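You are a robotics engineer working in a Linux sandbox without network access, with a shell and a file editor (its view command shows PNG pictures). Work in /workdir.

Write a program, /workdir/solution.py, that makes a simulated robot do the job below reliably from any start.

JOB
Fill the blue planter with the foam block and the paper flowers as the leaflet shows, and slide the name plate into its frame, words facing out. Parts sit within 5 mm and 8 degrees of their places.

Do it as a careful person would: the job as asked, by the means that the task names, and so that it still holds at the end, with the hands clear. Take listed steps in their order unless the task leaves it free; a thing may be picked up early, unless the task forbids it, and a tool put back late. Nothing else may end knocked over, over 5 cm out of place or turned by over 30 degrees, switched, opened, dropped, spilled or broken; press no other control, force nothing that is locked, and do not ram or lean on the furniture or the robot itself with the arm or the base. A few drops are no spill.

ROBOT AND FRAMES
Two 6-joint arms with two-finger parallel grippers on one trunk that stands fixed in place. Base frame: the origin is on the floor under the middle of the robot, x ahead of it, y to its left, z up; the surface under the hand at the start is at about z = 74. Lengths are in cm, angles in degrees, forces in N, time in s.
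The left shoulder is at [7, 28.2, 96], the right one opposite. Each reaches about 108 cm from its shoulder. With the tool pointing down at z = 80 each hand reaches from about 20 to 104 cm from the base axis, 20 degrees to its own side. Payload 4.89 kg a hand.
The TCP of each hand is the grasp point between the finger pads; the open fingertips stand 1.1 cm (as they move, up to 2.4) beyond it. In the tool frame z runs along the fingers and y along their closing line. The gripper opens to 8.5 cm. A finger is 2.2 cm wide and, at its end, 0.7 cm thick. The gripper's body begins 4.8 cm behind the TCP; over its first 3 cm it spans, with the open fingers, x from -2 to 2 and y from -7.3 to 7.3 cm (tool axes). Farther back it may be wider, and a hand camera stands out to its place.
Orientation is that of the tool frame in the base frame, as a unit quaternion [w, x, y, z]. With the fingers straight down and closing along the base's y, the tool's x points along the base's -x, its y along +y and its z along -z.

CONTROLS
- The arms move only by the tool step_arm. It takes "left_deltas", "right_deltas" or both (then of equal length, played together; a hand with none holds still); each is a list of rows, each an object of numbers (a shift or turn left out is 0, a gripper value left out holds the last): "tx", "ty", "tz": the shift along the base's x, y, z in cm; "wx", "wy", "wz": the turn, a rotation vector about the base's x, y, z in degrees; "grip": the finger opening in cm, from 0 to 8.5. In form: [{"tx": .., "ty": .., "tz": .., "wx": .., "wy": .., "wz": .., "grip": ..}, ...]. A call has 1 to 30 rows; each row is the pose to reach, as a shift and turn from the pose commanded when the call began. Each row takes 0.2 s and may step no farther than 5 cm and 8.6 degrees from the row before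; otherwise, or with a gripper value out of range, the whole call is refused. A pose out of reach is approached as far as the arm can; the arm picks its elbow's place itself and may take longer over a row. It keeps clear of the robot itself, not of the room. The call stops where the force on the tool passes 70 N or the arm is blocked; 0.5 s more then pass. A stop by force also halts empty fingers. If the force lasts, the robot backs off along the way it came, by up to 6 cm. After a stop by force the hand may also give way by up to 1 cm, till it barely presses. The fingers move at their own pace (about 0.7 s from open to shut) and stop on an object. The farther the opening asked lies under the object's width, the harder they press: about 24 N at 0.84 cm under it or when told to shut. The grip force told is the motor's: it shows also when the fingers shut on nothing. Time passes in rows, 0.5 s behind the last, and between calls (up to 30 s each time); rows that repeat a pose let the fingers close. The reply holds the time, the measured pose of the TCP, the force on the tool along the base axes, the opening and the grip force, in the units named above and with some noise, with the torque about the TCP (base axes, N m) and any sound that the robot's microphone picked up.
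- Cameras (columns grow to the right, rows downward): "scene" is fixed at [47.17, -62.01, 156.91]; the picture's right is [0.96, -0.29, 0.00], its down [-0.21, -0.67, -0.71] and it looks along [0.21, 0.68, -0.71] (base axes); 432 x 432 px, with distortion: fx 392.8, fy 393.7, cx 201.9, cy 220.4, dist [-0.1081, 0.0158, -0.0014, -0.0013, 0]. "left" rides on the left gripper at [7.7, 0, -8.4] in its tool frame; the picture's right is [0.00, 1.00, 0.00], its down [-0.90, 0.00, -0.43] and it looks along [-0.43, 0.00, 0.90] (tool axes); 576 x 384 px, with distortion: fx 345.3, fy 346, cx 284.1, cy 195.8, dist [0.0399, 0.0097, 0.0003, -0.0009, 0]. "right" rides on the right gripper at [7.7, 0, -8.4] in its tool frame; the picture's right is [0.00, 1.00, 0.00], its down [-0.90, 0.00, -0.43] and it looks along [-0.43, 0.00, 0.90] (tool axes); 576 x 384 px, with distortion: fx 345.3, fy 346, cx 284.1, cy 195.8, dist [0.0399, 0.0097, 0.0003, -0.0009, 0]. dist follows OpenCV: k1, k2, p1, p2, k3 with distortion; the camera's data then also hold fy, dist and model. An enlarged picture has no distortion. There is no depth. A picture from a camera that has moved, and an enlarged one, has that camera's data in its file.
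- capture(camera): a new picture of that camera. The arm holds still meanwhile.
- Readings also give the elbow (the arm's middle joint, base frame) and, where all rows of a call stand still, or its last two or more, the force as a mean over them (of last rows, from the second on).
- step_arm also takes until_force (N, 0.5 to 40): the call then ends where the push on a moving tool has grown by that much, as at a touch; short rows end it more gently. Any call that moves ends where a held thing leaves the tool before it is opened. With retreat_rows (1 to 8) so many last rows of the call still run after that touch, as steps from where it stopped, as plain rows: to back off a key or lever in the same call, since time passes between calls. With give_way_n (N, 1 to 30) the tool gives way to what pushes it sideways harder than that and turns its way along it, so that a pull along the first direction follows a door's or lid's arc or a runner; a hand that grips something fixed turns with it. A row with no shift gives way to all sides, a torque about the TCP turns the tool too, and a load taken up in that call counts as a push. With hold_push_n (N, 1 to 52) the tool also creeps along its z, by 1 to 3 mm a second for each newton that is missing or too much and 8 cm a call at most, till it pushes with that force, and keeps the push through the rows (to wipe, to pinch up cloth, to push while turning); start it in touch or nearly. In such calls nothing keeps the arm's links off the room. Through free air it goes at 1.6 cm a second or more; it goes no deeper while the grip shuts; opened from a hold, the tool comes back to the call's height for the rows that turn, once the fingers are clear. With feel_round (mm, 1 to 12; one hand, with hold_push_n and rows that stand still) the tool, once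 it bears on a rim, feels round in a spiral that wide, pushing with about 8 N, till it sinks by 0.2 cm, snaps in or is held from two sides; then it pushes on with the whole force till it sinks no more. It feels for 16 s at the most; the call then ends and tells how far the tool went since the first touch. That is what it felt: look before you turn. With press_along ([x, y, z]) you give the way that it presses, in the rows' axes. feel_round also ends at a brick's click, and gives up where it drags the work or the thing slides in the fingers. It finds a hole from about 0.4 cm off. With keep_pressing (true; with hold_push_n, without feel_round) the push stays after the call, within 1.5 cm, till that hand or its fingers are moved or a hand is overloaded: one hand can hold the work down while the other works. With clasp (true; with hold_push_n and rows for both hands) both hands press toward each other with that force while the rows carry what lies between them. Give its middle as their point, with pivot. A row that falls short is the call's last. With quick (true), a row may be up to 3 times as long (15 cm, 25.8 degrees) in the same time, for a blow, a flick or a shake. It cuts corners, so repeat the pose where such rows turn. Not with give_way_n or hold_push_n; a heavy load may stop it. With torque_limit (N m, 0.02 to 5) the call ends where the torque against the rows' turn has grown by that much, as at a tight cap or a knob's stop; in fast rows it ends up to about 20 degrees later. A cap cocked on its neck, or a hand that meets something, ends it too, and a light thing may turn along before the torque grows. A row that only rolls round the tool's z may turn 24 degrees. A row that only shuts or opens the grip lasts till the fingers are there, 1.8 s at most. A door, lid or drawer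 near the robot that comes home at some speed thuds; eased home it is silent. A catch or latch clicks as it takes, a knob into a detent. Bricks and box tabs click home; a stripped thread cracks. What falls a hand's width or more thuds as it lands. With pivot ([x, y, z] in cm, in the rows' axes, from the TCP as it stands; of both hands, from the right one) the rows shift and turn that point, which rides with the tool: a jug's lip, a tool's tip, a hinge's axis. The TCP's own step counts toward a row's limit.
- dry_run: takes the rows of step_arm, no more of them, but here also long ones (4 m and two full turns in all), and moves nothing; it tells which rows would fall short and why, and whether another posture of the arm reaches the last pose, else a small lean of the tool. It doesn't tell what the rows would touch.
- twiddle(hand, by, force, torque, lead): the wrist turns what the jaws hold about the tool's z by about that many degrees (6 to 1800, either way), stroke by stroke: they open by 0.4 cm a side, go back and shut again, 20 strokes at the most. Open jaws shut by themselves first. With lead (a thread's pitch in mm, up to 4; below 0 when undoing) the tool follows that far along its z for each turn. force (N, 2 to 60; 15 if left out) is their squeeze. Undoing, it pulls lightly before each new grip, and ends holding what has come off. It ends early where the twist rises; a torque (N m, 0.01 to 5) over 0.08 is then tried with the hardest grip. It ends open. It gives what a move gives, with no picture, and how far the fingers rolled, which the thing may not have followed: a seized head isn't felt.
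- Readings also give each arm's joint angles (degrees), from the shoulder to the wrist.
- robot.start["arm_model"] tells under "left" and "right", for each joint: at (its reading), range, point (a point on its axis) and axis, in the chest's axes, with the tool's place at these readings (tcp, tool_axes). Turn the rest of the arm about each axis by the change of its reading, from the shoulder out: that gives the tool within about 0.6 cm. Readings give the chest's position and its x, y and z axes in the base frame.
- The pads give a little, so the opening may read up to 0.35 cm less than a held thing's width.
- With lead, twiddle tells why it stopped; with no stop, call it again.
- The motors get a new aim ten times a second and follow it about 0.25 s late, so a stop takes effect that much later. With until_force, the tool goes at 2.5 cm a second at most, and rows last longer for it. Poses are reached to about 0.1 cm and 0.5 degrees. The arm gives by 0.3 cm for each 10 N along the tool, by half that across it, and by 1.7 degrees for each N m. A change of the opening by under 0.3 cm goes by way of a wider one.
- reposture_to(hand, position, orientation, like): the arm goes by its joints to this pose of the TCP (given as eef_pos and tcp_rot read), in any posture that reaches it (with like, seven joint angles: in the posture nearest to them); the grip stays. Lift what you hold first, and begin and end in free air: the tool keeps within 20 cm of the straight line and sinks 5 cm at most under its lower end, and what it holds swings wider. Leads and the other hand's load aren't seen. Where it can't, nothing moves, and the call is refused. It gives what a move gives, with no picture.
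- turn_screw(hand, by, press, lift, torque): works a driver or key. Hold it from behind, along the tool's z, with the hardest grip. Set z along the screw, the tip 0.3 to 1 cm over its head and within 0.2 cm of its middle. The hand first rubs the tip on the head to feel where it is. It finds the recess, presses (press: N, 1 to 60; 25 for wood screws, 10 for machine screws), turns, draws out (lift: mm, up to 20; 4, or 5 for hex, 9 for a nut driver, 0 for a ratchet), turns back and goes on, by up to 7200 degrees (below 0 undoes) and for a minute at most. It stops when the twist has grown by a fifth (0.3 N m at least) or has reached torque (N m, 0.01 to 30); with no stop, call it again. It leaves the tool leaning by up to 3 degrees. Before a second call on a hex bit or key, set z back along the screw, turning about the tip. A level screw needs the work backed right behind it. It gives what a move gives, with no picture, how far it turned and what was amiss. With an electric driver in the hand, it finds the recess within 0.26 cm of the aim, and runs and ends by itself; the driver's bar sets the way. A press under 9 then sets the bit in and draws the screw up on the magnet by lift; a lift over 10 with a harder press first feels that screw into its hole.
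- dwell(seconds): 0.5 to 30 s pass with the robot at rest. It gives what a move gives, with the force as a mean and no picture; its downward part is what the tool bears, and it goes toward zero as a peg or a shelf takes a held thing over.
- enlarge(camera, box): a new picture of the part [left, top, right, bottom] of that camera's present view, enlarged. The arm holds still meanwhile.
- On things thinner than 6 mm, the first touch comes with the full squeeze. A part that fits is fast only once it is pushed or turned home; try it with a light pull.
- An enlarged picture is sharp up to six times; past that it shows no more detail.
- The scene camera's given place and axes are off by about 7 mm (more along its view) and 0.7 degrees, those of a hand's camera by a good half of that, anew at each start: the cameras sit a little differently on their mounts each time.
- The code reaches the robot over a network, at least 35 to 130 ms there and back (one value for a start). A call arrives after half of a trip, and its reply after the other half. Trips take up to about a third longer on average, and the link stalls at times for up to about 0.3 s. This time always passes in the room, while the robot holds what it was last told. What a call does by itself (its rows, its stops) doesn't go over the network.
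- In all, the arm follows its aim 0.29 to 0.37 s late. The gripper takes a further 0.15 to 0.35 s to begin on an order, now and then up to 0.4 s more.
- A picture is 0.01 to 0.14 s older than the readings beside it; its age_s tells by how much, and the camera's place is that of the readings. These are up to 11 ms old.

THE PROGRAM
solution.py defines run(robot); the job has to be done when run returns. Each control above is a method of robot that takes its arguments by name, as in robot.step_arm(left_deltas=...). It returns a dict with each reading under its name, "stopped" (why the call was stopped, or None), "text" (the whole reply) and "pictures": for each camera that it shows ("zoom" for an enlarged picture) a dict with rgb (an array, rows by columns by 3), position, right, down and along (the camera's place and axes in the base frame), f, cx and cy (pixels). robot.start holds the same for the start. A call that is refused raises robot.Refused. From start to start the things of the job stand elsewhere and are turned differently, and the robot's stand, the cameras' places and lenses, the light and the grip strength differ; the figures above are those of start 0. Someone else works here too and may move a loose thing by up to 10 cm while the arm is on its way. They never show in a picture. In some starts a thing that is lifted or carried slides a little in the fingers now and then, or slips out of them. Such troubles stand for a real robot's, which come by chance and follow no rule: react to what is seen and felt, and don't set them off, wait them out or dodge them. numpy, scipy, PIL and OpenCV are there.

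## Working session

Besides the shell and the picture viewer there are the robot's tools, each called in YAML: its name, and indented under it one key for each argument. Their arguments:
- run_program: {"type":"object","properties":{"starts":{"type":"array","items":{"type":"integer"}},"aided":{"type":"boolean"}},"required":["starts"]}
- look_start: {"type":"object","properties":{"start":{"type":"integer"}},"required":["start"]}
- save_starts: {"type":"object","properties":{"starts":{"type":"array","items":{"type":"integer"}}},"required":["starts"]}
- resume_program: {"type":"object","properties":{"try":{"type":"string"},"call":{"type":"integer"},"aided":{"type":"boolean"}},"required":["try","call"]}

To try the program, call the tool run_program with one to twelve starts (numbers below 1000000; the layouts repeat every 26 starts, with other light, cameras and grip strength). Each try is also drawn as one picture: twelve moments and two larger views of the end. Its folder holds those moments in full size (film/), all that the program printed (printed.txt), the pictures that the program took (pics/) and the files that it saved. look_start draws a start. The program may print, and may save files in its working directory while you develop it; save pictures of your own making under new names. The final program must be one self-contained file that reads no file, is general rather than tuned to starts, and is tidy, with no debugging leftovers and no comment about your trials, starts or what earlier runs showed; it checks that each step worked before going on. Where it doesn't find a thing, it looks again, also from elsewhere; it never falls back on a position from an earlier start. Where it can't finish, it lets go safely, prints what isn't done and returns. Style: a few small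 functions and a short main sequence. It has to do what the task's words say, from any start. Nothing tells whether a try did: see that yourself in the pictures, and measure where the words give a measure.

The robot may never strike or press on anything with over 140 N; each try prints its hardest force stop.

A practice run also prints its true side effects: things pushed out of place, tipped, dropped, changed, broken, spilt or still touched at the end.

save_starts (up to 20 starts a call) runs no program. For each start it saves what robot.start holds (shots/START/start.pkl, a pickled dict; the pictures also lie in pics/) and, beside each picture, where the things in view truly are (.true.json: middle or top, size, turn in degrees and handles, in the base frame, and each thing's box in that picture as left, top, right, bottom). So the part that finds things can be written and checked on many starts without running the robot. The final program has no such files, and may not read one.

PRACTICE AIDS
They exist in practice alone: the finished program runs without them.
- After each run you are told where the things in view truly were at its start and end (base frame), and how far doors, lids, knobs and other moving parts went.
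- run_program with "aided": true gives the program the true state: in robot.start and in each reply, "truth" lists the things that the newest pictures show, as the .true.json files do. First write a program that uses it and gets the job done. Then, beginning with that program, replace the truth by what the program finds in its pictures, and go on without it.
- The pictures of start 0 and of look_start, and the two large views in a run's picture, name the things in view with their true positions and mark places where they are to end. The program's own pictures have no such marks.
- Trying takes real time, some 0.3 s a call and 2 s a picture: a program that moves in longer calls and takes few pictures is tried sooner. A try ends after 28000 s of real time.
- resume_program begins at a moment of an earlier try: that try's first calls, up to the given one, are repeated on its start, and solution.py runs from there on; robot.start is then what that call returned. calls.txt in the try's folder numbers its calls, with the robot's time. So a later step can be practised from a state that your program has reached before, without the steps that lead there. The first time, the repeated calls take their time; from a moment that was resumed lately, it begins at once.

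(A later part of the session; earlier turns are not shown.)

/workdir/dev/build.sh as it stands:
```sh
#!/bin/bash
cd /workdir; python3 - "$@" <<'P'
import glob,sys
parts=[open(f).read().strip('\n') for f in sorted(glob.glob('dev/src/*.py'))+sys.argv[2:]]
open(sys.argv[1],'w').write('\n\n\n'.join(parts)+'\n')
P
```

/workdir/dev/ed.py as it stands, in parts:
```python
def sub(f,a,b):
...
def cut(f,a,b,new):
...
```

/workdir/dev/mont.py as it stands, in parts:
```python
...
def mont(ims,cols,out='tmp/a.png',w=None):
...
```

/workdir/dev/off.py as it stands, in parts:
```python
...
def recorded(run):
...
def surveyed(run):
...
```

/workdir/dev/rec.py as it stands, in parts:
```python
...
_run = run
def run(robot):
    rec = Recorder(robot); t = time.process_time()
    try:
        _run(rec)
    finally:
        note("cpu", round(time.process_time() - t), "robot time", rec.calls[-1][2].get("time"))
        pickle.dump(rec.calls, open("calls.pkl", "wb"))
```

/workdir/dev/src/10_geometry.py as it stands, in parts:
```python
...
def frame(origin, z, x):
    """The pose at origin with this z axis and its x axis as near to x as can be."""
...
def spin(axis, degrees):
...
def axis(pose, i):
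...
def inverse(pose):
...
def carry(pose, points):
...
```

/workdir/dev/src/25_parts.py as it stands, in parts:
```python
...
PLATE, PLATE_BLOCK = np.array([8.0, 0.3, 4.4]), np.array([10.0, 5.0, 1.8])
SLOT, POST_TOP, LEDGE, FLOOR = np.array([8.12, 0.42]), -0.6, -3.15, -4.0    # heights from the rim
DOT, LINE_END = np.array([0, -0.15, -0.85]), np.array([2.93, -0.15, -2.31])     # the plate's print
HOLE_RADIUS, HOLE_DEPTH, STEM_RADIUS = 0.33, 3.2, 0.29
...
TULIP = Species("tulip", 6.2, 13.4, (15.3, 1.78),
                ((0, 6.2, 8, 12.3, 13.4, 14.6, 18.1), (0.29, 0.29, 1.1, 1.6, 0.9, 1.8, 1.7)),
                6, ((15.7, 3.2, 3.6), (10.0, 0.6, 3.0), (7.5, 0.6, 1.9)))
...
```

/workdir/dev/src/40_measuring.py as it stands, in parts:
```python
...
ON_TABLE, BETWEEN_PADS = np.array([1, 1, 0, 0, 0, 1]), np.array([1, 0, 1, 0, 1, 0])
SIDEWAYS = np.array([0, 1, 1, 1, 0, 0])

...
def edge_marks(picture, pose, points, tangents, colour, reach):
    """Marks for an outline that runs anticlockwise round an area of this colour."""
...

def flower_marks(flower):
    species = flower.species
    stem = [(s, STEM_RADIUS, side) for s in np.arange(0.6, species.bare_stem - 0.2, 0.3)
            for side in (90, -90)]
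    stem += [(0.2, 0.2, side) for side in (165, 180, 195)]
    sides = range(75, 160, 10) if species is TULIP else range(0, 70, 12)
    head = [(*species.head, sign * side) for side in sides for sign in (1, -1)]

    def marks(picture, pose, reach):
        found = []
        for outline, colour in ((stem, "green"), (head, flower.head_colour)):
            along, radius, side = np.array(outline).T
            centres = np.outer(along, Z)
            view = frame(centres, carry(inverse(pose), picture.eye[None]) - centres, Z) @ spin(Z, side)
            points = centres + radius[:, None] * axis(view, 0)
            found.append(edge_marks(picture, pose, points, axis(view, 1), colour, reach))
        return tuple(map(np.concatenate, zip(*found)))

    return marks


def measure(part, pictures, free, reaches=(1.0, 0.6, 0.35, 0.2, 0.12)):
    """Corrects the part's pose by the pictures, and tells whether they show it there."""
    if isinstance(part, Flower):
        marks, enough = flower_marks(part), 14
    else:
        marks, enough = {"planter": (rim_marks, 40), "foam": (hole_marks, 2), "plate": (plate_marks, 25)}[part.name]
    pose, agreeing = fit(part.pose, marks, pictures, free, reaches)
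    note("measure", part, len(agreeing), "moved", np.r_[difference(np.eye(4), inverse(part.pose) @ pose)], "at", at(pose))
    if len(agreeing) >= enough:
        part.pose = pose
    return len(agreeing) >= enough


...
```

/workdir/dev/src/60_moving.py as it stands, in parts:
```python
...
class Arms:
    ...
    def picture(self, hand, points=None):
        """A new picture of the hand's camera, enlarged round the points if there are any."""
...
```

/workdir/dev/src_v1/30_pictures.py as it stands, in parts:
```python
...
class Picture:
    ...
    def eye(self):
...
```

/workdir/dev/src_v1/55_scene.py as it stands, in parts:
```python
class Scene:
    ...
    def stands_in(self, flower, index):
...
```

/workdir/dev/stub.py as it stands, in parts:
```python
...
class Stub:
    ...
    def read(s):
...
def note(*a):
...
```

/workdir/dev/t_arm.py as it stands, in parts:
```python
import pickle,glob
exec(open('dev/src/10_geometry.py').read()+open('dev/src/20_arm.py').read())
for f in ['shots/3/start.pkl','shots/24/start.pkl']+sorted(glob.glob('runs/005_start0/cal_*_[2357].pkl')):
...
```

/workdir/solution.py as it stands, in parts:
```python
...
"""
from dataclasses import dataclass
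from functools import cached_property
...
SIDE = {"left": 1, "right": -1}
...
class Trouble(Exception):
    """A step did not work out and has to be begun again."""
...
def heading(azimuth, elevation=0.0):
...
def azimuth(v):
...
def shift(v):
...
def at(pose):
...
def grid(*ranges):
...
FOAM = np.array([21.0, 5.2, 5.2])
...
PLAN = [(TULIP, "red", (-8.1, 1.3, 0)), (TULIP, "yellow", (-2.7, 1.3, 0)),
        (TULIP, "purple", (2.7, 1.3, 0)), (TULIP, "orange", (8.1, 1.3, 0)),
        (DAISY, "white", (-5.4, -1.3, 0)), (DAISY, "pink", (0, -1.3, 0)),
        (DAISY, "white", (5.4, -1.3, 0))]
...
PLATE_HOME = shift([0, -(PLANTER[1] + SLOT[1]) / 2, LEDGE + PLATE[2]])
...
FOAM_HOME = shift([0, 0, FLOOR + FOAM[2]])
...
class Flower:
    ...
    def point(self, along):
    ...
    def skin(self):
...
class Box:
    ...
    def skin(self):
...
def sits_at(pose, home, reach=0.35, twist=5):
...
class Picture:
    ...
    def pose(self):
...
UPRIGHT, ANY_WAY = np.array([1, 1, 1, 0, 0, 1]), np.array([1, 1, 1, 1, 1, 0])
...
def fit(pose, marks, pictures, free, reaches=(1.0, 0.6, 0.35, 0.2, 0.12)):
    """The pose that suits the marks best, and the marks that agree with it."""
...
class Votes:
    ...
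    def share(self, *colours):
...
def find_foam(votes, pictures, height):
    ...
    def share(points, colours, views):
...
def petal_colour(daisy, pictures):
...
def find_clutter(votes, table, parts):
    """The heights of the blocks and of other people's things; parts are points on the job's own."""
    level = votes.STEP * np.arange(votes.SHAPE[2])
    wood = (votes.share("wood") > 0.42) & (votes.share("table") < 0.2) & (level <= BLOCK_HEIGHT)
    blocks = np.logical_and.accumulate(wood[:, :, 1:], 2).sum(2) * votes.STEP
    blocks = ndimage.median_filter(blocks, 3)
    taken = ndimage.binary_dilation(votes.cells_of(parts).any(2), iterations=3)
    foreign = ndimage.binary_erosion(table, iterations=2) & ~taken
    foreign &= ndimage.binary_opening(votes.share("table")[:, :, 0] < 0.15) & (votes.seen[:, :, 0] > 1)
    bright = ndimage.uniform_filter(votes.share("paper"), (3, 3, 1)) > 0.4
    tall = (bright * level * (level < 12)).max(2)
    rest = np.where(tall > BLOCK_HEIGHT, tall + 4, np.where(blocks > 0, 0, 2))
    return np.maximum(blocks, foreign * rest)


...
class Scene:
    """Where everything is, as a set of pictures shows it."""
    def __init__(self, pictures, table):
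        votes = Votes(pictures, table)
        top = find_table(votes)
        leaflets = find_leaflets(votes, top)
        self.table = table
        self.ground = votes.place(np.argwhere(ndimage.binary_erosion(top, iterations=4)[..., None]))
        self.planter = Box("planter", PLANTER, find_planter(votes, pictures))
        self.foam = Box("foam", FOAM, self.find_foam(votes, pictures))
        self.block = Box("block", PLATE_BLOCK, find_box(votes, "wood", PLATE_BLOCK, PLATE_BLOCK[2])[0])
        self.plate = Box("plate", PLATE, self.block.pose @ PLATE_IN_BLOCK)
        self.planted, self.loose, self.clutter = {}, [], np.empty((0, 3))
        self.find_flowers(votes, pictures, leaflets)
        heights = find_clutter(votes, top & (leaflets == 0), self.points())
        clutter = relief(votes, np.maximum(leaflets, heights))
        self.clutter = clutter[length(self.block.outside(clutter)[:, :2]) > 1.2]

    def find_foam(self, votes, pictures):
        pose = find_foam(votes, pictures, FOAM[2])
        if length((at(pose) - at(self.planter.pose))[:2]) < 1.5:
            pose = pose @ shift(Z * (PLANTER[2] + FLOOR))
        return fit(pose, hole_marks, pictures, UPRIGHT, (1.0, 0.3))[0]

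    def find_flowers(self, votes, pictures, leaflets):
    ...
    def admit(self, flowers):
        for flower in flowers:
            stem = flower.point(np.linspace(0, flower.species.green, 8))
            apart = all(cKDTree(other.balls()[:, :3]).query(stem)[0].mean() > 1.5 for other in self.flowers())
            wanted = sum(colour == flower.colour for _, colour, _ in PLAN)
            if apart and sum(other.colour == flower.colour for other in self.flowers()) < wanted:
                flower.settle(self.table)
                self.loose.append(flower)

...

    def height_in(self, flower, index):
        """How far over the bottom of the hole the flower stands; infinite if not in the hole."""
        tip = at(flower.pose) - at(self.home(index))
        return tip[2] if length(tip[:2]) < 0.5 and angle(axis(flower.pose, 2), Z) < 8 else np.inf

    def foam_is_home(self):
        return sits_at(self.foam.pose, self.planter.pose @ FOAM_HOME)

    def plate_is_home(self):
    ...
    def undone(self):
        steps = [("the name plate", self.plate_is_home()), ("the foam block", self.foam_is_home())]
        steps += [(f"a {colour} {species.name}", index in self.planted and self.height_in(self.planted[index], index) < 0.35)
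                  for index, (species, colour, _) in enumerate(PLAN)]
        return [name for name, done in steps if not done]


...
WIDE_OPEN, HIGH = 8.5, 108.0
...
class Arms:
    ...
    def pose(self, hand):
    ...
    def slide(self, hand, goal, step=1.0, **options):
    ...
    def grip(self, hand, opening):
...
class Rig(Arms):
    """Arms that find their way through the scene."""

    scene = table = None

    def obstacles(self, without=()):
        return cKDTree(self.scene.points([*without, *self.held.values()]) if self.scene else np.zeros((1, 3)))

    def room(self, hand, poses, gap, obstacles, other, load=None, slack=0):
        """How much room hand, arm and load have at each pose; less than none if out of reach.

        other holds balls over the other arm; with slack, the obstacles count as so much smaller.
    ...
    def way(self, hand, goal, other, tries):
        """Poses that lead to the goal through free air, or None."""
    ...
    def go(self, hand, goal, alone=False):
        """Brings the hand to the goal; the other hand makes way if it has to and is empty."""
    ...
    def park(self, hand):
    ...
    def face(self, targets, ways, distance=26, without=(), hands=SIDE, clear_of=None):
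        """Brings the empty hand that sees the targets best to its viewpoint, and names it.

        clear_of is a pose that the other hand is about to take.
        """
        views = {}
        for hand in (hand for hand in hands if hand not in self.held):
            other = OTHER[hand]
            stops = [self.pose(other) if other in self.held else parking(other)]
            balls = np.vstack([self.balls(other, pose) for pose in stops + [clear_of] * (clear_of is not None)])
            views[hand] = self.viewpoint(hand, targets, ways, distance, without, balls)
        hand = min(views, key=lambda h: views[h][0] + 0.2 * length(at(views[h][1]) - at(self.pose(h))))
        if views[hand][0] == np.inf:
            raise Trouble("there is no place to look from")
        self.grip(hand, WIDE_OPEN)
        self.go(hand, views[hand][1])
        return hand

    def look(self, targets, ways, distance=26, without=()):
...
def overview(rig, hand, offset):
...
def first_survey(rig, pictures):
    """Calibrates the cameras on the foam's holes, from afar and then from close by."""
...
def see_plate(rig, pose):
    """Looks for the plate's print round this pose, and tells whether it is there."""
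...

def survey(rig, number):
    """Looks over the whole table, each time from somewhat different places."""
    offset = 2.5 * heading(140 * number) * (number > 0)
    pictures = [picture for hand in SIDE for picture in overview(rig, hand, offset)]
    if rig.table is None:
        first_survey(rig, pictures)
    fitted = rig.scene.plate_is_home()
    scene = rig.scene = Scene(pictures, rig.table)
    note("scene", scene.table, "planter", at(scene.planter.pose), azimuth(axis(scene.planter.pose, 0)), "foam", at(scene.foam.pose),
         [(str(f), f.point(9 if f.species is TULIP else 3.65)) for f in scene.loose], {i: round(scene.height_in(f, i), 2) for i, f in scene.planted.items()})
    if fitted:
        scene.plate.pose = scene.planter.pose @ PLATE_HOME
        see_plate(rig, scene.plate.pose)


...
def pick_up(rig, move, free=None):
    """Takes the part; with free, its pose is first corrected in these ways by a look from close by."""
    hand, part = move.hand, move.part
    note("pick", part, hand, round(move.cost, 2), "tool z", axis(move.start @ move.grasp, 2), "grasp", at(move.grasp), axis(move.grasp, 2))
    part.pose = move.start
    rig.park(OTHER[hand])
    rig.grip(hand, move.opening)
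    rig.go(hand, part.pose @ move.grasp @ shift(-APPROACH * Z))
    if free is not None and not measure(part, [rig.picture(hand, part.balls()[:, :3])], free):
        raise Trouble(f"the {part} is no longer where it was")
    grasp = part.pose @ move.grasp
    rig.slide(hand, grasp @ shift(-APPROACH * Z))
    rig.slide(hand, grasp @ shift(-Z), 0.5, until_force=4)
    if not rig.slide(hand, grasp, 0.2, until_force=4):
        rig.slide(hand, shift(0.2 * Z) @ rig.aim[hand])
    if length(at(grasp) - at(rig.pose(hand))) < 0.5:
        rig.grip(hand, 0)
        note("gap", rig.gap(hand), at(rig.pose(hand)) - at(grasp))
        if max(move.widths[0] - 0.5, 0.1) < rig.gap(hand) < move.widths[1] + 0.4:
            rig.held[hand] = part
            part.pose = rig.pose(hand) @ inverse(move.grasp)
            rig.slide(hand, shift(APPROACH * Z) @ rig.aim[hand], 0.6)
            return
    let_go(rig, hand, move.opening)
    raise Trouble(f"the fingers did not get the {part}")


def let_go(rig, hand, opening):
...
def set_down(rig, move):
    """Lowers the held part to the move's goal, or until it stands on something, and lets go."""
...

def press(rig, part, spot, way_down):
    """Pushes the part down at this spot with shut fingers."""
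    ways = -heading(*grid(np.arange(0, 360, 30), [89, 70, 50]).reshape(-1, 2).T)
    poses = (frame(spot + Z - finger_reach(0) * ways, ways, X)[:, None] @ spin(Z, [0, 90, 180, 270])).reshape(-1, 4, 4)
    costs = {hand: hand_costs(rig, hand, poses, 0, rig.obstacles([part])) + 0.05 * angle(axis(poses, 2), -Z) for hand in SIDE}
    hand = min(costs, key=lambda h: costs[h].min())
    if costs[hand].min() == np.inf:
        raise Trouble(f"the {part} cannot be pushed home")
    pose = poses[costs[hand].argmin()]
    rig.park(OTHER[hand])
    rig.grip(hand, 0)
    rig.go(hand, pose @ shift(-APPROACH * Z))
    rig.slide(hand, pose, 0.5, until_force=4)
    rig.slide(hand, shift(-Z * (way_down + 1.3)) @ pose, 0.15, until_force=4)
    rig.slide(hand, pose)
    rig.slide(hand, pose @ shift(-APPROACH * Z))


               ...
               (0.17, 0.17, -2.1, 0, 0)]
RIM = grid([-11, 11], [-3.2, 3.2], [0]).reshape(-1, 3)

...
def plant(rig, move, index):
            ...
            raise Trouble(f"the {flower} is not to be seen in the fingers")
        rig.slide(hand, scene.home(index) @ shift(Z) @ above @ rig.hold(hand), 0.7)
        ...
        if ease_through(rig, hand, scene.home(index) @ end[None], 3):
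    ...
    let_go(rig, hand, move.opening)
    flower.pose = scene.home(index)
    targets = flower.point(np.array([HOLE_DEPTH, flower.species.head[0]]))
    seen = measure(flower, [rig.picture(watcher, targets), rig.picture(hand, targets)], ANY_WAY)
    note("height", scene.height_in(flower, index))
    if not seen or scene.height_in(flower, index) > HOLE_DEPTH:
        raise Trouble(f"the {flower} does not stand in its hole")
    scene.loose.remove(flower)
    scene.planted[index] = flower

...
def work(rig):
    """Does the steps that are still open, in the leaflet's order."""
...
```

View /workdir/runs/013_start0/film.png

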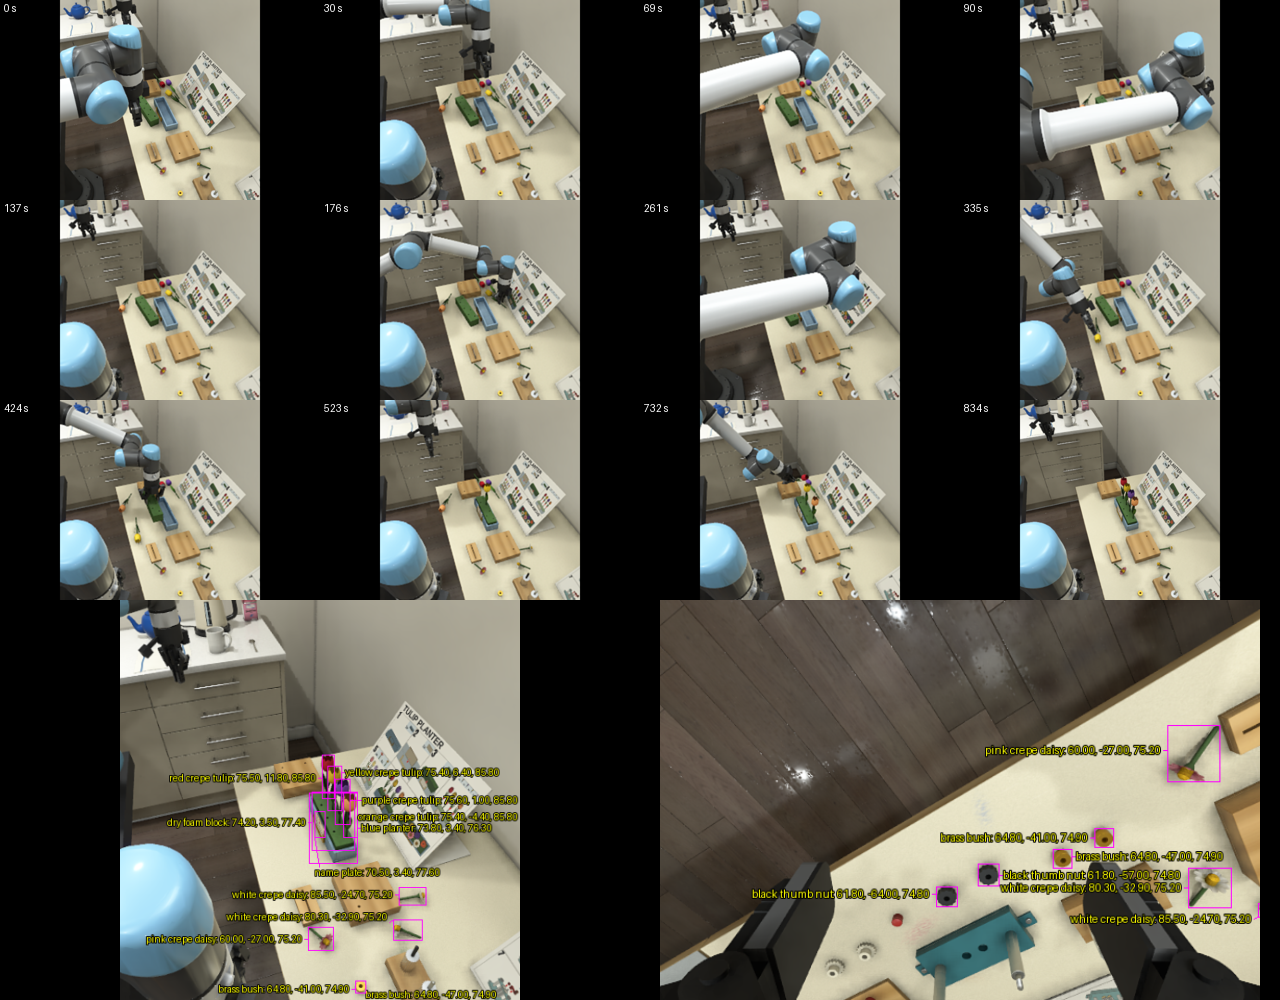

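```bash
cd /workdir && cat runs/013_start7/log.txt | cut -c1-260
```

```text
[49] calibrated [74, 66] 0.01 [61.74  1.11 79.2 ]
[49] scene 73.99772901932468 planter [73.4  -1.46 78.6 ] -88.44632279656861 foam [61.74  1.11 79.2 ] [('red tulip', array([62.26, 16.89, 75.17])), ('yellow tulip', array([65.99, 26.79, 75.18])), ('purple tulip', array([86.45, 11.25, 75.09])), ('orange tulip', 
[49] undone ['the name plate', 'the foam block', 'a red tulip', 'a yellow tulip', 'a purple tulip', 'a orange tulip', 'a white daisy', 'a pink daisy', 'a white daisy']
[49] pick orange tulip right -2.32 tool z [-0.01 -0.01 -1.  ] grasp [1.85 0.   4.98] [-1.    0.   -0.09]
[54] measure orange tulip 41 moved [ 0.   -0.05 -0.   -0.65 -0.    0.  ] at [84.65  4.44 74.25]
[58] gap 0.58 [0.03 0.03 0.02]
[70] measure plate 92 moved [ 0.25  0.19 -0.13  0.    0.   -2.7 ] at [ 63.1  -19.79  78.96]
[70] pick plate right 1.77 tool z [ 0.  0. -1.] grasp [0.   0.   1.08] [ 0.  0. -1.]
[76] gap 0.31 [-0.02  0.1   0.01]
[81] measure planter 150 moved [-0.07  0.01  0.    0.    0.    0.08] at [73.41 -1.39 78.6 ]
[82] measure plate 73 moved [ 0.21  0.    0.11 -0.   -0.17 -0.  ] at [66.94 -1.9  86.96]
[85] ease True 25 [ 0.06  0.03 -0.04] [0.1, 1.1, -0.1]
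[89] measure planter 152 moved [0.01 0.03 0.   0.   0.   0.14] at [73.44 -1.4  78.6 ]
[90] measure plate 118 moved [-0.2   0.    0.13 -0.   -1.25 -0.  ] at [69.82 -1.31 79.98]
[90] pick foam left 1.4 tool z [ 0.  0. -1.] grasp [0.   0.   0.74] [ 0.  0. -1.]
[94] measure foam 14 moved [-0.01 -0.03  0.    0.    0.    0.03] at [61.71  1.11 79.2 ]
[97]   robot: stopped in row 4 (left hand): the force on the tool changed by as much as was asked; the commanded pose now lies on the row's line, as far along as the tool got ["stopped in row 4 (left hand): the force on the tool changed by as much as was asked
[99] TROUBLE the fingers did not get the foam
[130] scene 73.99772901932468 planter [73.47 -1.47 78.6 ] -88.20708047256717 foam [64.4  -0.37 79.18] [('red tulip', array([62.25, 16.86, 75.16])), ('yellow tulip', array([65.98, 26.77, 75.17])), ('purple tulip', array([86.49, 11.26, 75.07])), ('orange tulip',
[134] measure plate 111 moved [-0.12  0.12 -0.17  0.    0.   -0.6 ] at [69.98 -1.47 79.68]
[134] undone ['the foam block', 'a red tulip', 'a yellow tulip', 'a purple tulip', 'a orange tulip', 'a white daisy', 'a pink daisy', 'a white daisy']
[134] pick foam right 2.31 tool z [ 0.  0. -1.] grasp [0.   0.   0.74] [ 0.  0. -1.]
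[138] measure foam 12 moved [-0.01  0.02  0.    0.    0.   -0.08] at [64.42 -0.36 79.18]
[142] gap 5.21 [0.03 0.02 0.11]
[147] measure planter 68 moved [-0.04 -0.03  0.    0.    0.   -0.13] at [73.44 -1.43 78.6 ]
[148] measure foam 10 moved [ 0.13  0.   -0.15  0.    0.01  0.  ] at [65.48 -1.8  88.71]
[151] ease True 28 [-0.03 -0.02  0.01] [-0.3, 0.2, 0.2]
[155] measure planter 89 moved [-0.01  0.13  0.    0.    0.   -0.08] at [73.57 -1.42 78.6 ]
[156] measure foam 40 moved [ 0.01 -0.05  0.22  0.13 -0.09  0.32] at [73.52 -1.43 80.01]
[156] pick red tulip left 0.16 tool z [ 0.19 -0.25 -0.95] grasp [2.01 0.   5.49] [-0.91  0.   -0.41]
[161] measure red tulip 55 moved [-0.    0.06 -0.    0.06 -0.    0.  ] at [68.    9.98 74.25]
[165] gap 0.63 [-0.08  0.   -0.02]
[173] measure planter 72 moved [ 0.09 -0.07  0.    0.    0.    0.01] at [73.5  -1.52 78.6 ]
[173] measure foam 12 moved [-0.09  0.06  0.   -0.   -0.    0.  ] at [73.51 -1.43 80.01]
[173] measure red tulip 60 moved [ 0.08  0.03 -0.03 -1.44 -0.25  0.  ] at [67.19  6.45 81.32]
[176] ease True 13 [0.07 0.04 0.01] [-0.5, 0.3, -0.2]
[180] measure red tulip 59 moved [-0.91  0.03 -0.19  1.63  3.6   0.01] at [75.45  6.7  76.62]
[180] height inf
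[180] TROUBLE the red tulip does not stand in its hole
[211] scene 73.99772901932468 planter [73.54 -1.47 78.6 ] -88.2321689657398 foam [73.54 -1.41 79.99] [('red tulip', array([72.55,  1.58, 94.47])), ('yellow tulip', array([65.97, 26.79, 75.22])), ('purple tulip', array([86.47, 11.28, 75.06])), ('orange tulip', 
[215] measure plate 138 moved [-0.04  0.17 -0.15  0.    0.   -0.23] at [70.1  -1.54 79.7 ]
[215] undone ['a red tulip', 'a yellow tulip', 'a purple tulip', 'a orange tulip', 'a white daisy', 'a pink daisy', 'a white daisy']
[215] pick red tulip left -5.23 tool z [-0.16 -0.44 -0.88] grasp [1.85 0.   4.98] [-1.    0.   -0.09]
[220] measure red tulip 5 moved [ 0.    0.6  -0.53  3.45  0.    0.  ] at [70.25 -6.89 98.24]
[220] TROUBLE the red tulip is no longer where it was
[221] cpu 45 robot time 641.3
```

View /workdir/runs/013_start7/film.png

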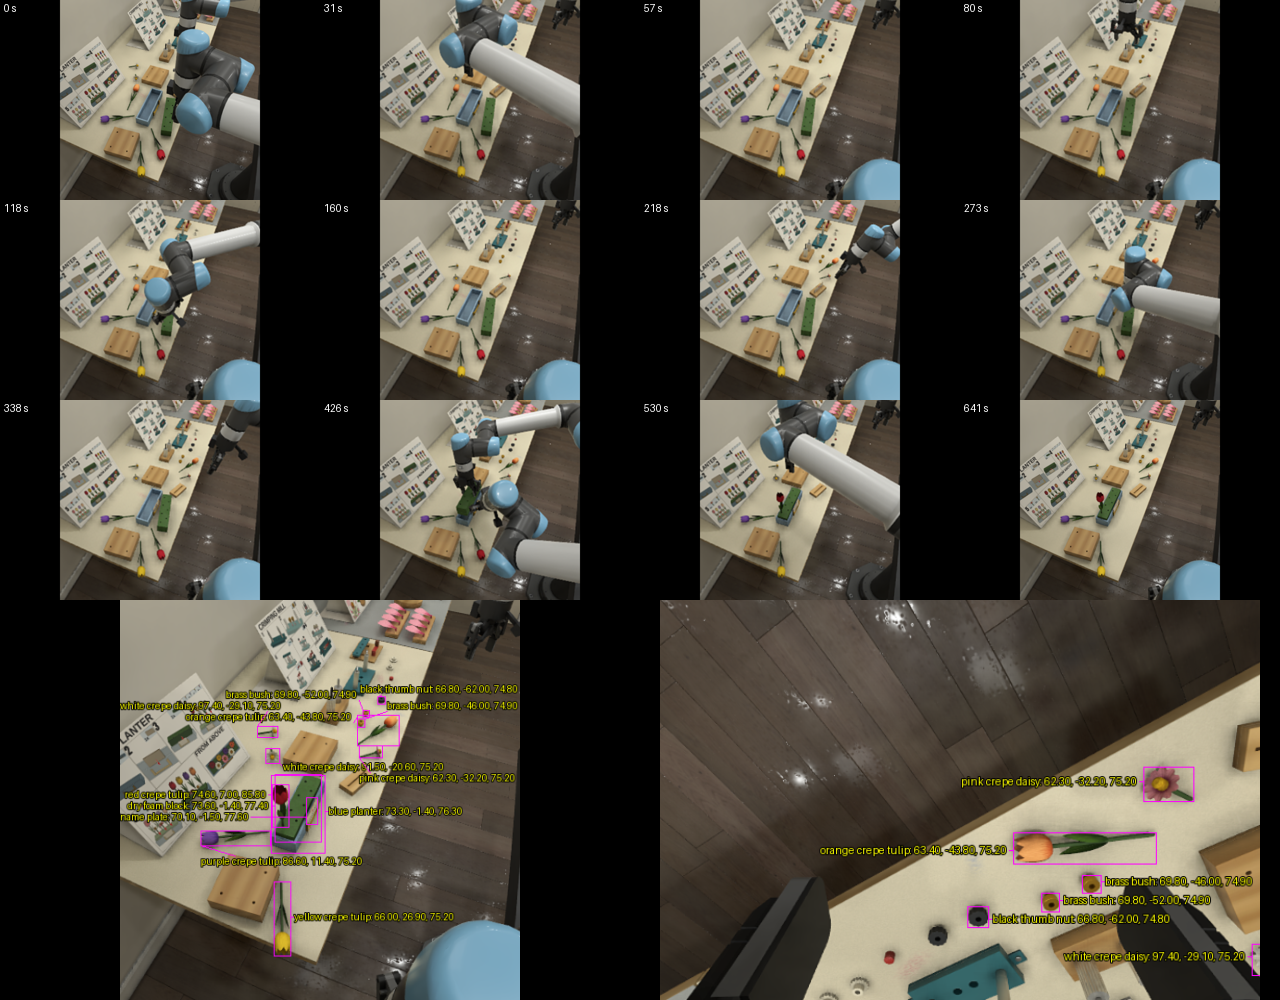

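```bash
cd /workdir
python3 - <<'E'
exec(open('dev/off.py').read())
C=recorded('runs/013_start0')
fs=[list(r['pictures'].values())[0]['file'] for i,(n,k,r) in enumerate(C,1) if r['pictures'] and (169<=i<=179 or 284<=i<=285 or 239<=i<=240)]
print(fs)
import os; os.system('python3 dev/mont.py 3 480 '+' '.join(fs))
E
```

```text
['runs/013_start0/pics/209_zoom.png', 'runs/013_start0/pics/210_zoom.png', 'runs/013_start0/pics/211_left.png', 'runs/013_start0/pics/217_zoom.png', 'runs/013_start0/pics/218_zoom.png', 'runs/013_start0/pics/284_zoom.png', 'runs/013_start0/pics/285_zoom.png', 'runs/013_start0/pics/332_zoom.png', 'runs/013_start0/pics/333_zoom.png']
```

View /workdir/tmp/a.png

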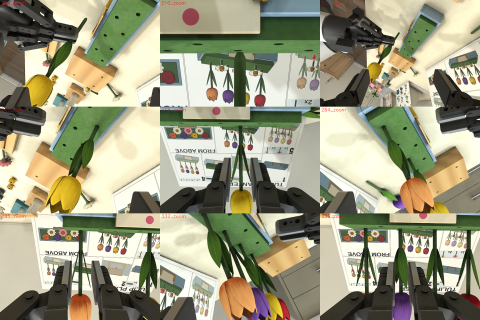

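```bash
cd /workdir && cat dev/mont.py; python3 dev/mont.py 3 1500 runs/013_start0/pics/{209_zoom,210_zoom,211_left,217_zoom,218_zoom,284_zoom,285_zoom,332_zoom,333_zoom}.png
```

```text
import sys,cv2,pickle,numpy as np
def mont(ims,cols,out='tmp/a.png',w=None):
    h=max(i.shape[0] for i in ims); ww=max(i.shape[1] for i in ims)
    ims=[cv2.copyMakeBorder(i,0,h-i.shape[0],0,ww-i.shape[1],cv2.BORDER_CONSTANT) for i in ims]
    while len(ims)%cols: ims.append(ims[0]*0)
    m=np.vstack([np.hstack(ims[i:i+cols]) for i in range(0,len(ims),cols)])
    if w: m=cv2.resize(m,(w,int(m.shape[0]*w/m.shape[1])),interpolation=cv2.INTER_AREA if w<m.shape[1] else cv2.INTER_CUBIC)
    cv2.imwrite(out,m)
def load(f):
    if f.endswith('pkl'): return np.ascontiguousarray(pickle.load(open(f,'rb'))['pic']['rgb'][...,::-1])
    return cv2.imread(f)
if __name__=='__main__':
    cols=int(sys.argv[1]); w=int(sys.argv[2]); ims=[]
    for f in sys.argv[3:]:
        im=load(f); cv2.putText(im,f.split('/')[-1][:-4],(4,16),0,.55,(0,0,255),1); ims.append(im)
    mont(ims,cols,w=w or None)
```

View /workdir/tmp/a.png

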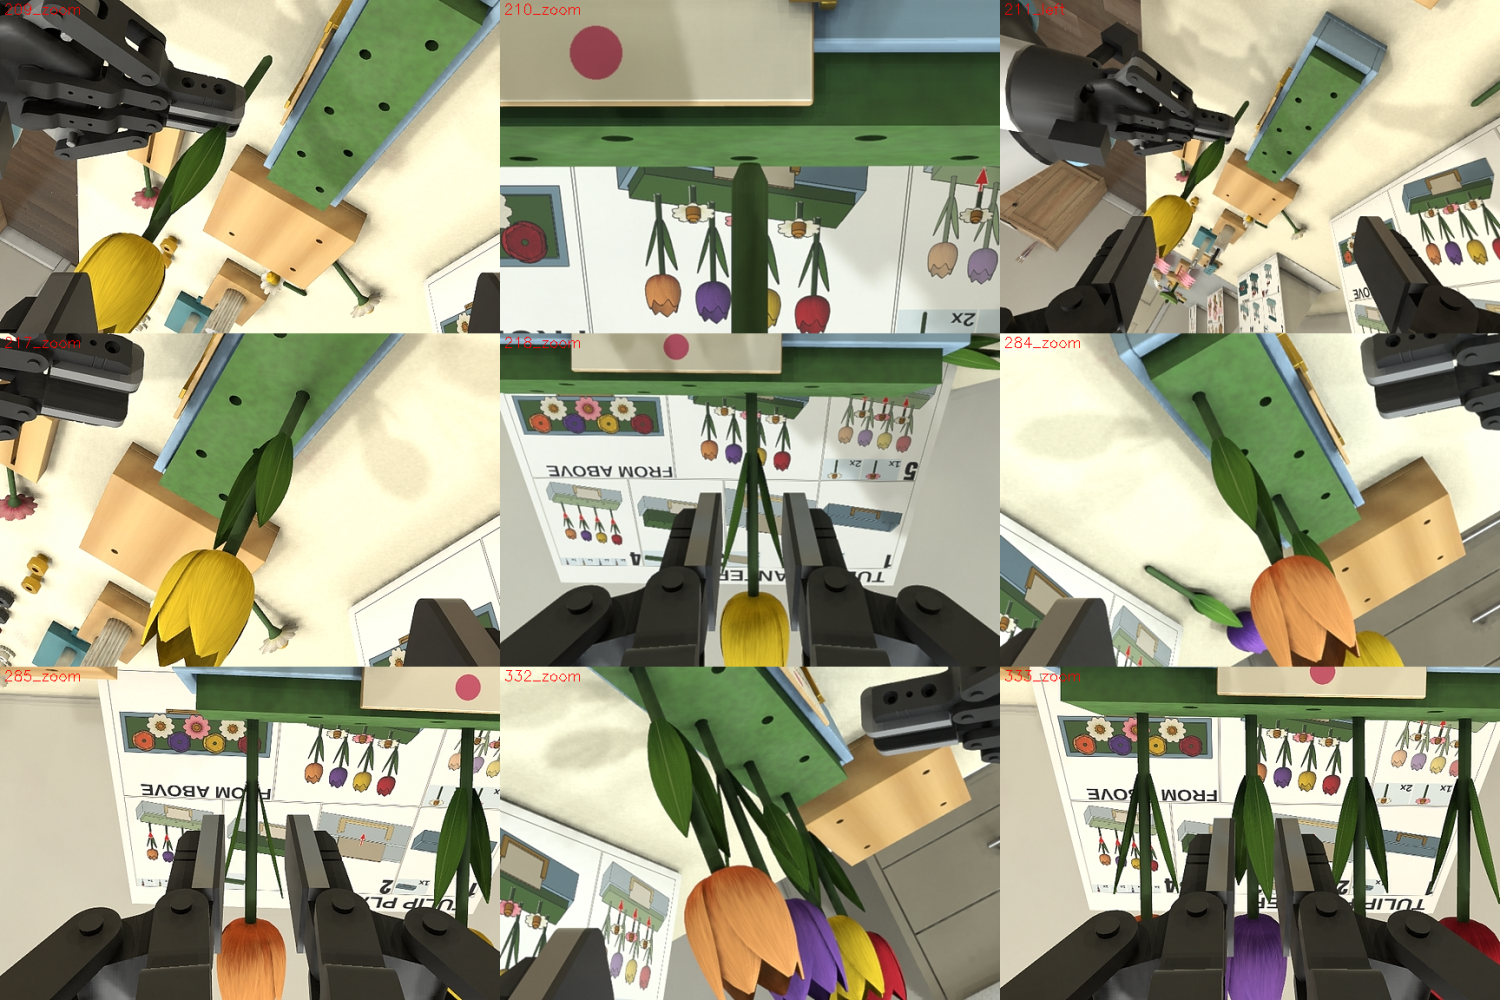

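```bash
cd /workdir && cat dev/ed.py && python3 - <<'E'
import sys; sys.path.insert(0,'dev')
from ed import *
sub('25_parts','-0.6, -3.15, -4.0 ','-0.6, -3.2, -3.8 ')
sub('40_measuring','SIDEWAYS = np.array([0, 1, 1, 1, 0, 0])','SIDEWAYS, IN_HOLE = np.array([0, 1, 1, 1, 0, 0]), np.array([0, 0, 1, 1, 1, 0])')
cut('40_measuring','def flower_marks(flower):','def measure(','''def flower_marks(flower, head_only=False):
    species = flower.species
    stem = [(s, STEM_RADIUS, side) for s in np.arange(0.6, species.bare_stem - 0.2, 0.3)
            for side in (90, -90)]
    stem += [(0.2, 0.2, side) for side in (165, 180, 195)]
    sides = range(75, 160, 10) if species is TULIP else range(4, 70, 8)
    head = [(*species.head, sign * side) for side in sides for sign in (1, -1)]
    outlines = [(head, flower.head_colour)] + ([] if head_only else [(stem, "green")])

    def marks(picture, pose, reach):
        found = []
        for outline, colour in outlines:
            along, radius, side = np.array(outline).T
            centres = np.outer(along, Z)
            view = frame(centres, carry(inverse(pose), picture.eye[None]) - centres, Z) @ spin(Z, side)
            points = centres + radius[:, None] * axis(view, 0)
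            found.append(edge_marks(picture, pose, points, axis(view, 1), colour, reach))
        return tuple(map(np.concatenate, zip(*found)))

    return marks


''')
E
sed -n '/^def flower_marks/,/^def calibrate/p' dev/src/40_measuring.py | tail -22
```

```text
def sub(f,a,b):
    f='/workdir/dev/src/'+f; s=open(f).read(); assert s.count(a)>=1,(f,a); open(f,'w').write(s.replace(a,b))
def cut(f,a,b,new):
    f='/workdir/dev/src/'+f; s=open(f).read(); i=s.index(a); j=s.index(b,i) if b else len(s); open(f,'w').write(s[:i]+new+s[j:])
            view = frame(centres, carry(inverse(pose), picture.eye[None]) - centres, Z) @ spin(Z, side)
            points = centres + radius[:, None] * axis(view, 0)
            found.append(edge_marks(picture, pose, points, axis(view, 1), colour, reach))
        return tuple(map(np.concatenate, zip(*found)))

    return marks


def measure(part, pictures, free, reaches=(1.0, 0.6, 0.35, 0.2, 0.12)):
    """Corrects the part's pose by the pictures, and tells whether they show it there."""
    if isinstance(part, Flower):
        marks, enough = flower_marks(part), 14
    else:
        marks, enough = {"planter": (rim_marks, 40), "foam": (hole_marks, 2), "plate": (plate_marks, 25)}[part.name]
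    pose, agreeing = fit(part.pose, marks, pictures, free, reaches)
    note("measure", part, len(agreeing), "moved", np.r_[difference(np.eye(4), inverse(part.pose) @ pose)], "at", at(pose))
    if len(agreeing) >= enough:
        part.pose = pose
    return len(agreeing) >= enough


def calibrate(cameras, pictures, foam):Traceback (most recent call last):
  File "<stdin>", line 3, in <module>
  File "/workdir/dev/ed.py", line 2, in sub
    f='/workdir/dev/src/'+f; s=open(f).read(); assert s.count(a)>=1,(f,a); open(f,'w').write(s.replace(a,b))
                               ~~~~^^^
FileNotFoundError: [Errno 2] No such file or directory: '/workdir/dev/src/25_parts'
```

```bash
cd /workdir && sed -i "s#f='/workdir/dev/src/'+f;#f='/workdir/dev/src/'+f.replace('.py','')+'.py';#" dev/ed.py && python3 - <<'E'
import sys; sys.path.insert(0,'dev')
from ed import *
sub('10_geometry','from dataclasses import dataclass','from contextlib import suppress\nfrom dataclasses import dataclass, replace')
sub('25_parts','-0.6, -3.15, -4.0 ','-0.6, -3.2, -3.8 ')
sub('40_measuring','SIDEWAYS = np.array([0, 1, 1, 1, 0, 0])','SIDEWAYS, IN_HOLE = np.array([0, 1, 1, 1, 0, 0]), np.array([0, 0, 1, 1, 1, 0])')
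cut('40_measuring','def flower_marks(flower):','def measure(','''def flower_marks(flower, head_only=False):
    species = flower.species
    stem = [(s, STEM_RADIUS, side) for s in np.arange(0.6, species.bare_stem - 0.2, 0.3)
            for side in (90, -90)]
    stem += [(0.2, 0.2, side) for side in (165, 180, 195)]
    sides = range(75, 160, 10) if species is TULIP else range(4, 70, 8)
    head = [(*species.head, sign * side) for side in sides for sign in (1, -1)]
    outlines = [(head, flower.head_colour)] + ([] if head_only else [(stem, "green")])

    def marks(picture, pose, reach):
        found = []
        for outline, colour in outlines:
            along, radius, side = np.array(outline).T
            centres = np.outer(along, Z)
            view = frame(centres, carry(inverse(pose), picture.eye[None]) - centres, Z) @ spin(Z, side)
            points = centres + radius[:, None] * axis(view, 0)
            found.append(edge_marks(picture, pose, points, axis(view, 1), colour, reach))
        return tuple(map(np.concatenate, zip(*found)))

    return marks


''')
sub('40_measuring','marks, enough = flower_marks(part), 14','marks, enough = flower_marks(part, head_only=free is IN_HOLE), 14')
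sub('55_scene','''        self.foam = Box("foam", FOAM, self.find_foam(votes, pictures))
''','''        self.foam = Box("foam", FOAM, self.planter.pose @ FOAM_HOME)
''')
sub('55_scene','''        self.find_flowers(votes, pictures, leaflets)
''','''        self.find_filling(votes, pictures)
        self.find_loose(votes, pictures, leaflets)
''')
cut('55_scene','    def find_foam(self','        level = votes','''    def find_filling(self, votes, pictures):
        """Finds the foam block, in the planter or not, and the flowers that stand in it."""
        top = carry(self.foam.pose, grid(np.arange(-10, 11), [-2, -1, 0, 1, 2], [0]).reshape(-1, 3))
        note("green in planter", votes.read(votes.share("green"), top).mean())
        if votes.read(votes.share("green"), top).mean() < 0.4:
            self.foam.pose = find_foam(votes, pictures, FOAM[2])
        else:
            flowers = [Flower(species, colour, np.eye(4)) for species, colour, _ in PLAN]
            self.planted = {i: flower for i, flower in enumerate(flowers) if self.stands_in(flower, i, pictures)}
        if not self.planted:
            self.foam.pose = fit(self.foam.pose, hole_marks, pictures, UPRIGHT, (1.0, 0.3))[0]

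    def find_loose(self, votes, pictures, leaflets):
''')
sub('55_scene','''            if apart and sum(''','''            resting = flower.skin()[:, 2].min() < self.table + 7
            if apart and resting and sum(''')
cut('55_scene','    def height_in','    def foam_is_home','''    def stands_in(self, flower, index, pictures):
        """Whether the pictures show the flower at the bottom of this hole."""
        flower.pose = self.home(index)
        return (measure(flower, pictures, IN_HOLE) and sits_at(flower.pose, self.home(index), 0.45)
                and (flower.species is TULIP or petal_colour(flower, pictures) == flower.colour))

''')
cut('55_scene','        steps = [("the name',None,'''        steps = [("name plate", self.plate_is_home()), ("foam block", self.foam_is_home())]
        steps += [(f"{colour} {species.name}", i in self.planted) for i, (species, colour, _) in enumerate(PLAN)]
        return [name for name, done in steps if not done]
''')
sub('60_moving','''        self.grip(hand, WIDE_OPEN)
        self.go(hand, views[hand][1])
''','''        self.go(hand, views[hand][1])
        self.grip(hand, WIDE_OPEN)
''')
sub('60_moving','    scene = table = None','    scene = table = move = None')
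cut('70_survey','def survey(',None,'''def front_views(rig):
    """Two pictures of all that is to stand in the foam."""
    home = rig.scene.planter.pose @ FOAM_HOME
    targets = carry(home, grid([-9, 9], [0], [1, 13]).reshape(-1, 3))
    ways = heading(azimuth(-axis(home, 1)) + np.array([-30, 30]), 38)
    return [rig.look(targets, way, 34, rig.scene.flowers()) for way in ways]


def survey(rig, number):
    """Looks over the whole table, each time from somewhat different places."""
    offset = 2.5 * heading(140 * number) * (number > 0)
    pictures = [picture for hand in SIDE for picture in overview(rig, hand, offset)]
    if rig.table is None:
        first_survey(rig, pictures)
    fitted = rig.scene.plate_is_home()
    if rig.scene.foam_is_home():
        pictures += front_views(rig)
    scene = rig.scene = Scene(pictures, rig.table)
    note("scene", round(scene.table, 2), "planter", at(scene.planter.pose), round(azimuth(axis(scene.planter.pose, 0)), 1), "foam", at(scene.foam.pose), list(scene.planted))
    note("loose", *[f"{f} {f.point(9 if f.species is TULIP else 3.65).round(1)}" for f in scene.loose])
    if fitted:
        see_plate(rig, scene.planter.pose @ PLATE_HOME)
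''')
cut('80_handling','\n\ndef press(',None,'')
sub('80_handling','''            rig.held[hand] = part
''','''            rig.held[hand], rig.move = part, move
''')
cut('90_steps','''    flower.pose = scene.home(index)
    targets''','''    scene.loose.remove''','''    flower.pose = scene.home(index)
    if not scene.stands_in(flower, index, front_views(rig)):
        raise Trouble(f"the {flower} does not stand in its hole")
''')
cut('90_steps','def run(robot):',None,'''def withdraw(rig):
    """Puts back what a hand still holds, and takes both hands out of the way."""
    with suppress(Trouble):
        if rig.held:
            set_down(rig, replace(rig.move, goal=rig.move.start))
    for hand in list(rig.held):
        with suppress(Trouble):
            rig.slide(hand, shift(-30 * Z) @ rig.aim[hand], 0.5, until_force=4)
        let_go(rig, hand, rig.move.opening)
    for hand in 3 * list(SIDE):
        try:
            rig.park(hand)
        except Trouble:
            rig.slide(hand, shift(3 * Z) @ rig.aim[hand], 0.5, until_force=8)


def run(robot):
    rig, undone = Rig(robot), ["everything"]
    for hand in SIDE:
        rig.slide(hand, frame([*at(rig.pose(hand))[:2], HIGH], -Z, -X))
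    for number in range(ROUNDS):
        try:
            withdraw(rig)
            survey(rig, number)
            note("undone", rig.scene.undone())
            if not (undone := rig.scene.undone()):
                break
            work(rig)
        except (Trouble, robot.Refused) as trouble:
            note("TROUBLE", trouble)
            print(f"Looking again, because {trouble}.")
    withdraw(rig)
    print(f"Not done, or not seen to be done: {', '.join(undone)}." if undone else "The planter is filled.")
''')
sub('90_steps','RIM = grid','ROUNDS = 7\nRIM = grid')
E
dev/build.sh solution.py dev/rec.py; cat dev/stubs.sh; cat dev/stub.py
```

```text
cd /workdir; (timeout 550 python3 dev/stub.py $1 > tmp/o1.txt 2>&1 & timeout 550 python3 dev/stub.py $2 > tmp/o2.txt 2>&1; wait); cat tmp/o1.txt tmp/o2.txt | grep -v "foam z" | awk '/^==/{printf "%s ",$2; next} /^   [a-z]/{printf "%s%s/%s/%s ", substr($1,1,2),substr($2,1,1),substr($3,1,1),$NF; next}/^calls/{print; next}{printf "%s ",$0}' | cut -c1-300
exec(open('/workdir/dev/off.py').read())
import sys,traceback
class Stub:
    Refused=ValueError
    def __init__(s):
        s.T={h:parking(h) for h in SIDE}; s.g={h:8.5 for h in SIDE}; s.n=0; s.rows=0; s.width=0; s.start=s.read()
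    def read(s):
        r={'stopped':None}
        for h in SIDE:
            r[h+'_eef_pos']=at(s.T[h]).copy(); r[h+'_tcp_rot']=np.roll(Rotation.from_matrix(s.T[h][:3,:3]).as_quat(),1); r[h+'_finger_gap']=s.g[h]; r[h+'_wrist_force']=[0,0,0]
        return r
    def step_arm(s,**k):
        s.n+=1
        for h in SIDE:
            rows=k.get(h+'_deltas')
            if not rows: continue
            assert len(rows)<=30; s.rows+=len(rows)
            prev=T0=s.T[h]
            for r in rows:
                v=np.array([r.get(q,0.) for q in ROW_KEYS]); T=turn(v[3:])@T0; T[:3,3]=at(T0)+v[:3]
                d,w=difference(prev,T); assert length(d)<=5 and length(w)<=8.6,(d,w); prev=T
                if 'grip' in r: s.g[h]=r['grip'] or s.width
            s.T[h]=prev
        return s.read()
def scene_of(a):
    f=f'/workdir/tmp/scene_{a}.pkl'
    if os.path.exists(f): return pickle.load(open(f,'rb'))
    st=int(a.strip('n')); S=(surveyed(glob.glob(f'runs/*_start{st}')[0] if 0 else f'runs/011_start{st}') if a[0]=='n' else old_surveyed(st))[2]
    dz=74-S.table
    for p in [S.planter,S.foam,S.block,S.plate,*S.loose]: p.pose=shift(dz*Z)@p.pose
    S.clutter=S.clutter+dz*Z; S.ground=S.ground+dz*Z; S.table=74.
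    pickle.dump(S,open(f,'wb')); return S
def measure(*a): return True
Rig.picture=lambda *a:None
_pick=pick_up
def pick_up(rig,move,*a): rig.robot.width=move.widths[1]; return _pick(rig,move,*a)
def note(*a):
    if a[0] in ('pick',): print('  ',*a[1:4],a[5],'s',round((a[7]+2.3*a[8])[2],1))
if __name__=='__main__':
  for a in sys.argv[1:]:
    t0=time.time(); R=Stub(); rig=Rig(R); rig.scene=scene_of(a); rig.table=74.
    for f in rig.scene.loose: f.species=TULIP if f.species.name=='tulip' else DAISY; f.settle(74.)
    print('==',a)
    try: work(rig); print('undone',rig.scene.undone())
    except Trouble as e: print('TROUBLE',e,[f.name for f in traceback.extract_tb(e.__traceback__)])
    print('calls',R.n,'rows',R.rows,'cpu',round(time.time()-t0))
```

```bash
cd /workdir && python3 - <<'E'
exec(open('dev/off.py').read())
np.set_printoptions(precision=2,suppress=True)
for run,a,b in (('runs/013_start7',181,211),('runs/013_start0',180,211)):
    cams,P,S=surveyed(run)
    Q=pictures(run,cams,a,b); print(len(Q))
    S2=Scene(Q,S.table); print(list(S2.planted),[str(f) for f in S2.loose],S2.undone())
E
```

```text
green in planter 0.00018466053
12
green in planter 0.8651515
measure red tulip 50 moved [-0.    0.   -0.11  1.5   0.45  0.  ] at [74.59  6.66 76.69]
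measure yellow tulip 0 moved [0. 0. 0. 0. 0. 0.] at [74.75  1.26 76.8 ]
measure purple tulip 0 moved [0. 0. 0. 0. 0. 0.] at [74.92 -4.13 76.8 ]
measure orange tulip 0 moved [0. 0. 0. 0. 0. 0.] at [75.09 -9.53 76.8 ]
measure white daisy 0 moved [-0.  0.  0.  0.  0.  0.] at [72.07  3.88 76.8 ]
measure pink daisy 0 moved [0. 0. 0. 0. 0. 0.] at [72.24 -1.51 76.8 ]
measure white daisy 0 moved [0. 0. 0. 0. 0. 0.] at [72.4  -6.91 76.8 ]
[0] ['yellow tulip', 'purple tulip', 'orange tulip', 'white daisy', 'pink daisy', 'white daisy'] ['name plate', 'yellow tulip', 'purple tulip', 'orange tulip', 'white daisy', 'pink daisy', 'white daisy']
green in planter 0.0
12
green in planter 0.86444014
measure red tulip 19 moved [ -0.29  -0.96  -3.51  63.86 -20.35  -0.45] at [75.7  12.52 73.31]
measure yellow tulip 59 moved [-0.    0.   -0.17  1.45  0.07  0.  ] at [75.41  6.16 76.65]
measure purple tulip 0 moved [ 0.  0.  0.  0.  0. -0.] at [75.41  0.76 76.82]
measure orange tulip 1 moved [ 0.    0.   -0.   -0.68  0.13  0.  ] at [75.41 -4.64 76.82]
measure white daisy 0 moved [ 0.  0.  0.  0.  0. -0.] at [72.81  8.86 76.82]
measure pink daisy 0 moved [ 0.  0.  0.  0.  0. -0.] at [72.81  3.46 76.82]
measure white daisy 7 moved [-0.02 -0.27  2.97 19.28 -0.91  0.01] at [72.82 -1.67 79.79]
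[1] ['red tulip', 'purple tulip', 'orange tulip', 'white daisy', 'pink daisy', 'white daisy'] ['name plate', 'red tulip', 'purple tulip', 'orange tulip', 'white daisy', 'pink daisy', 'white daisy']
```

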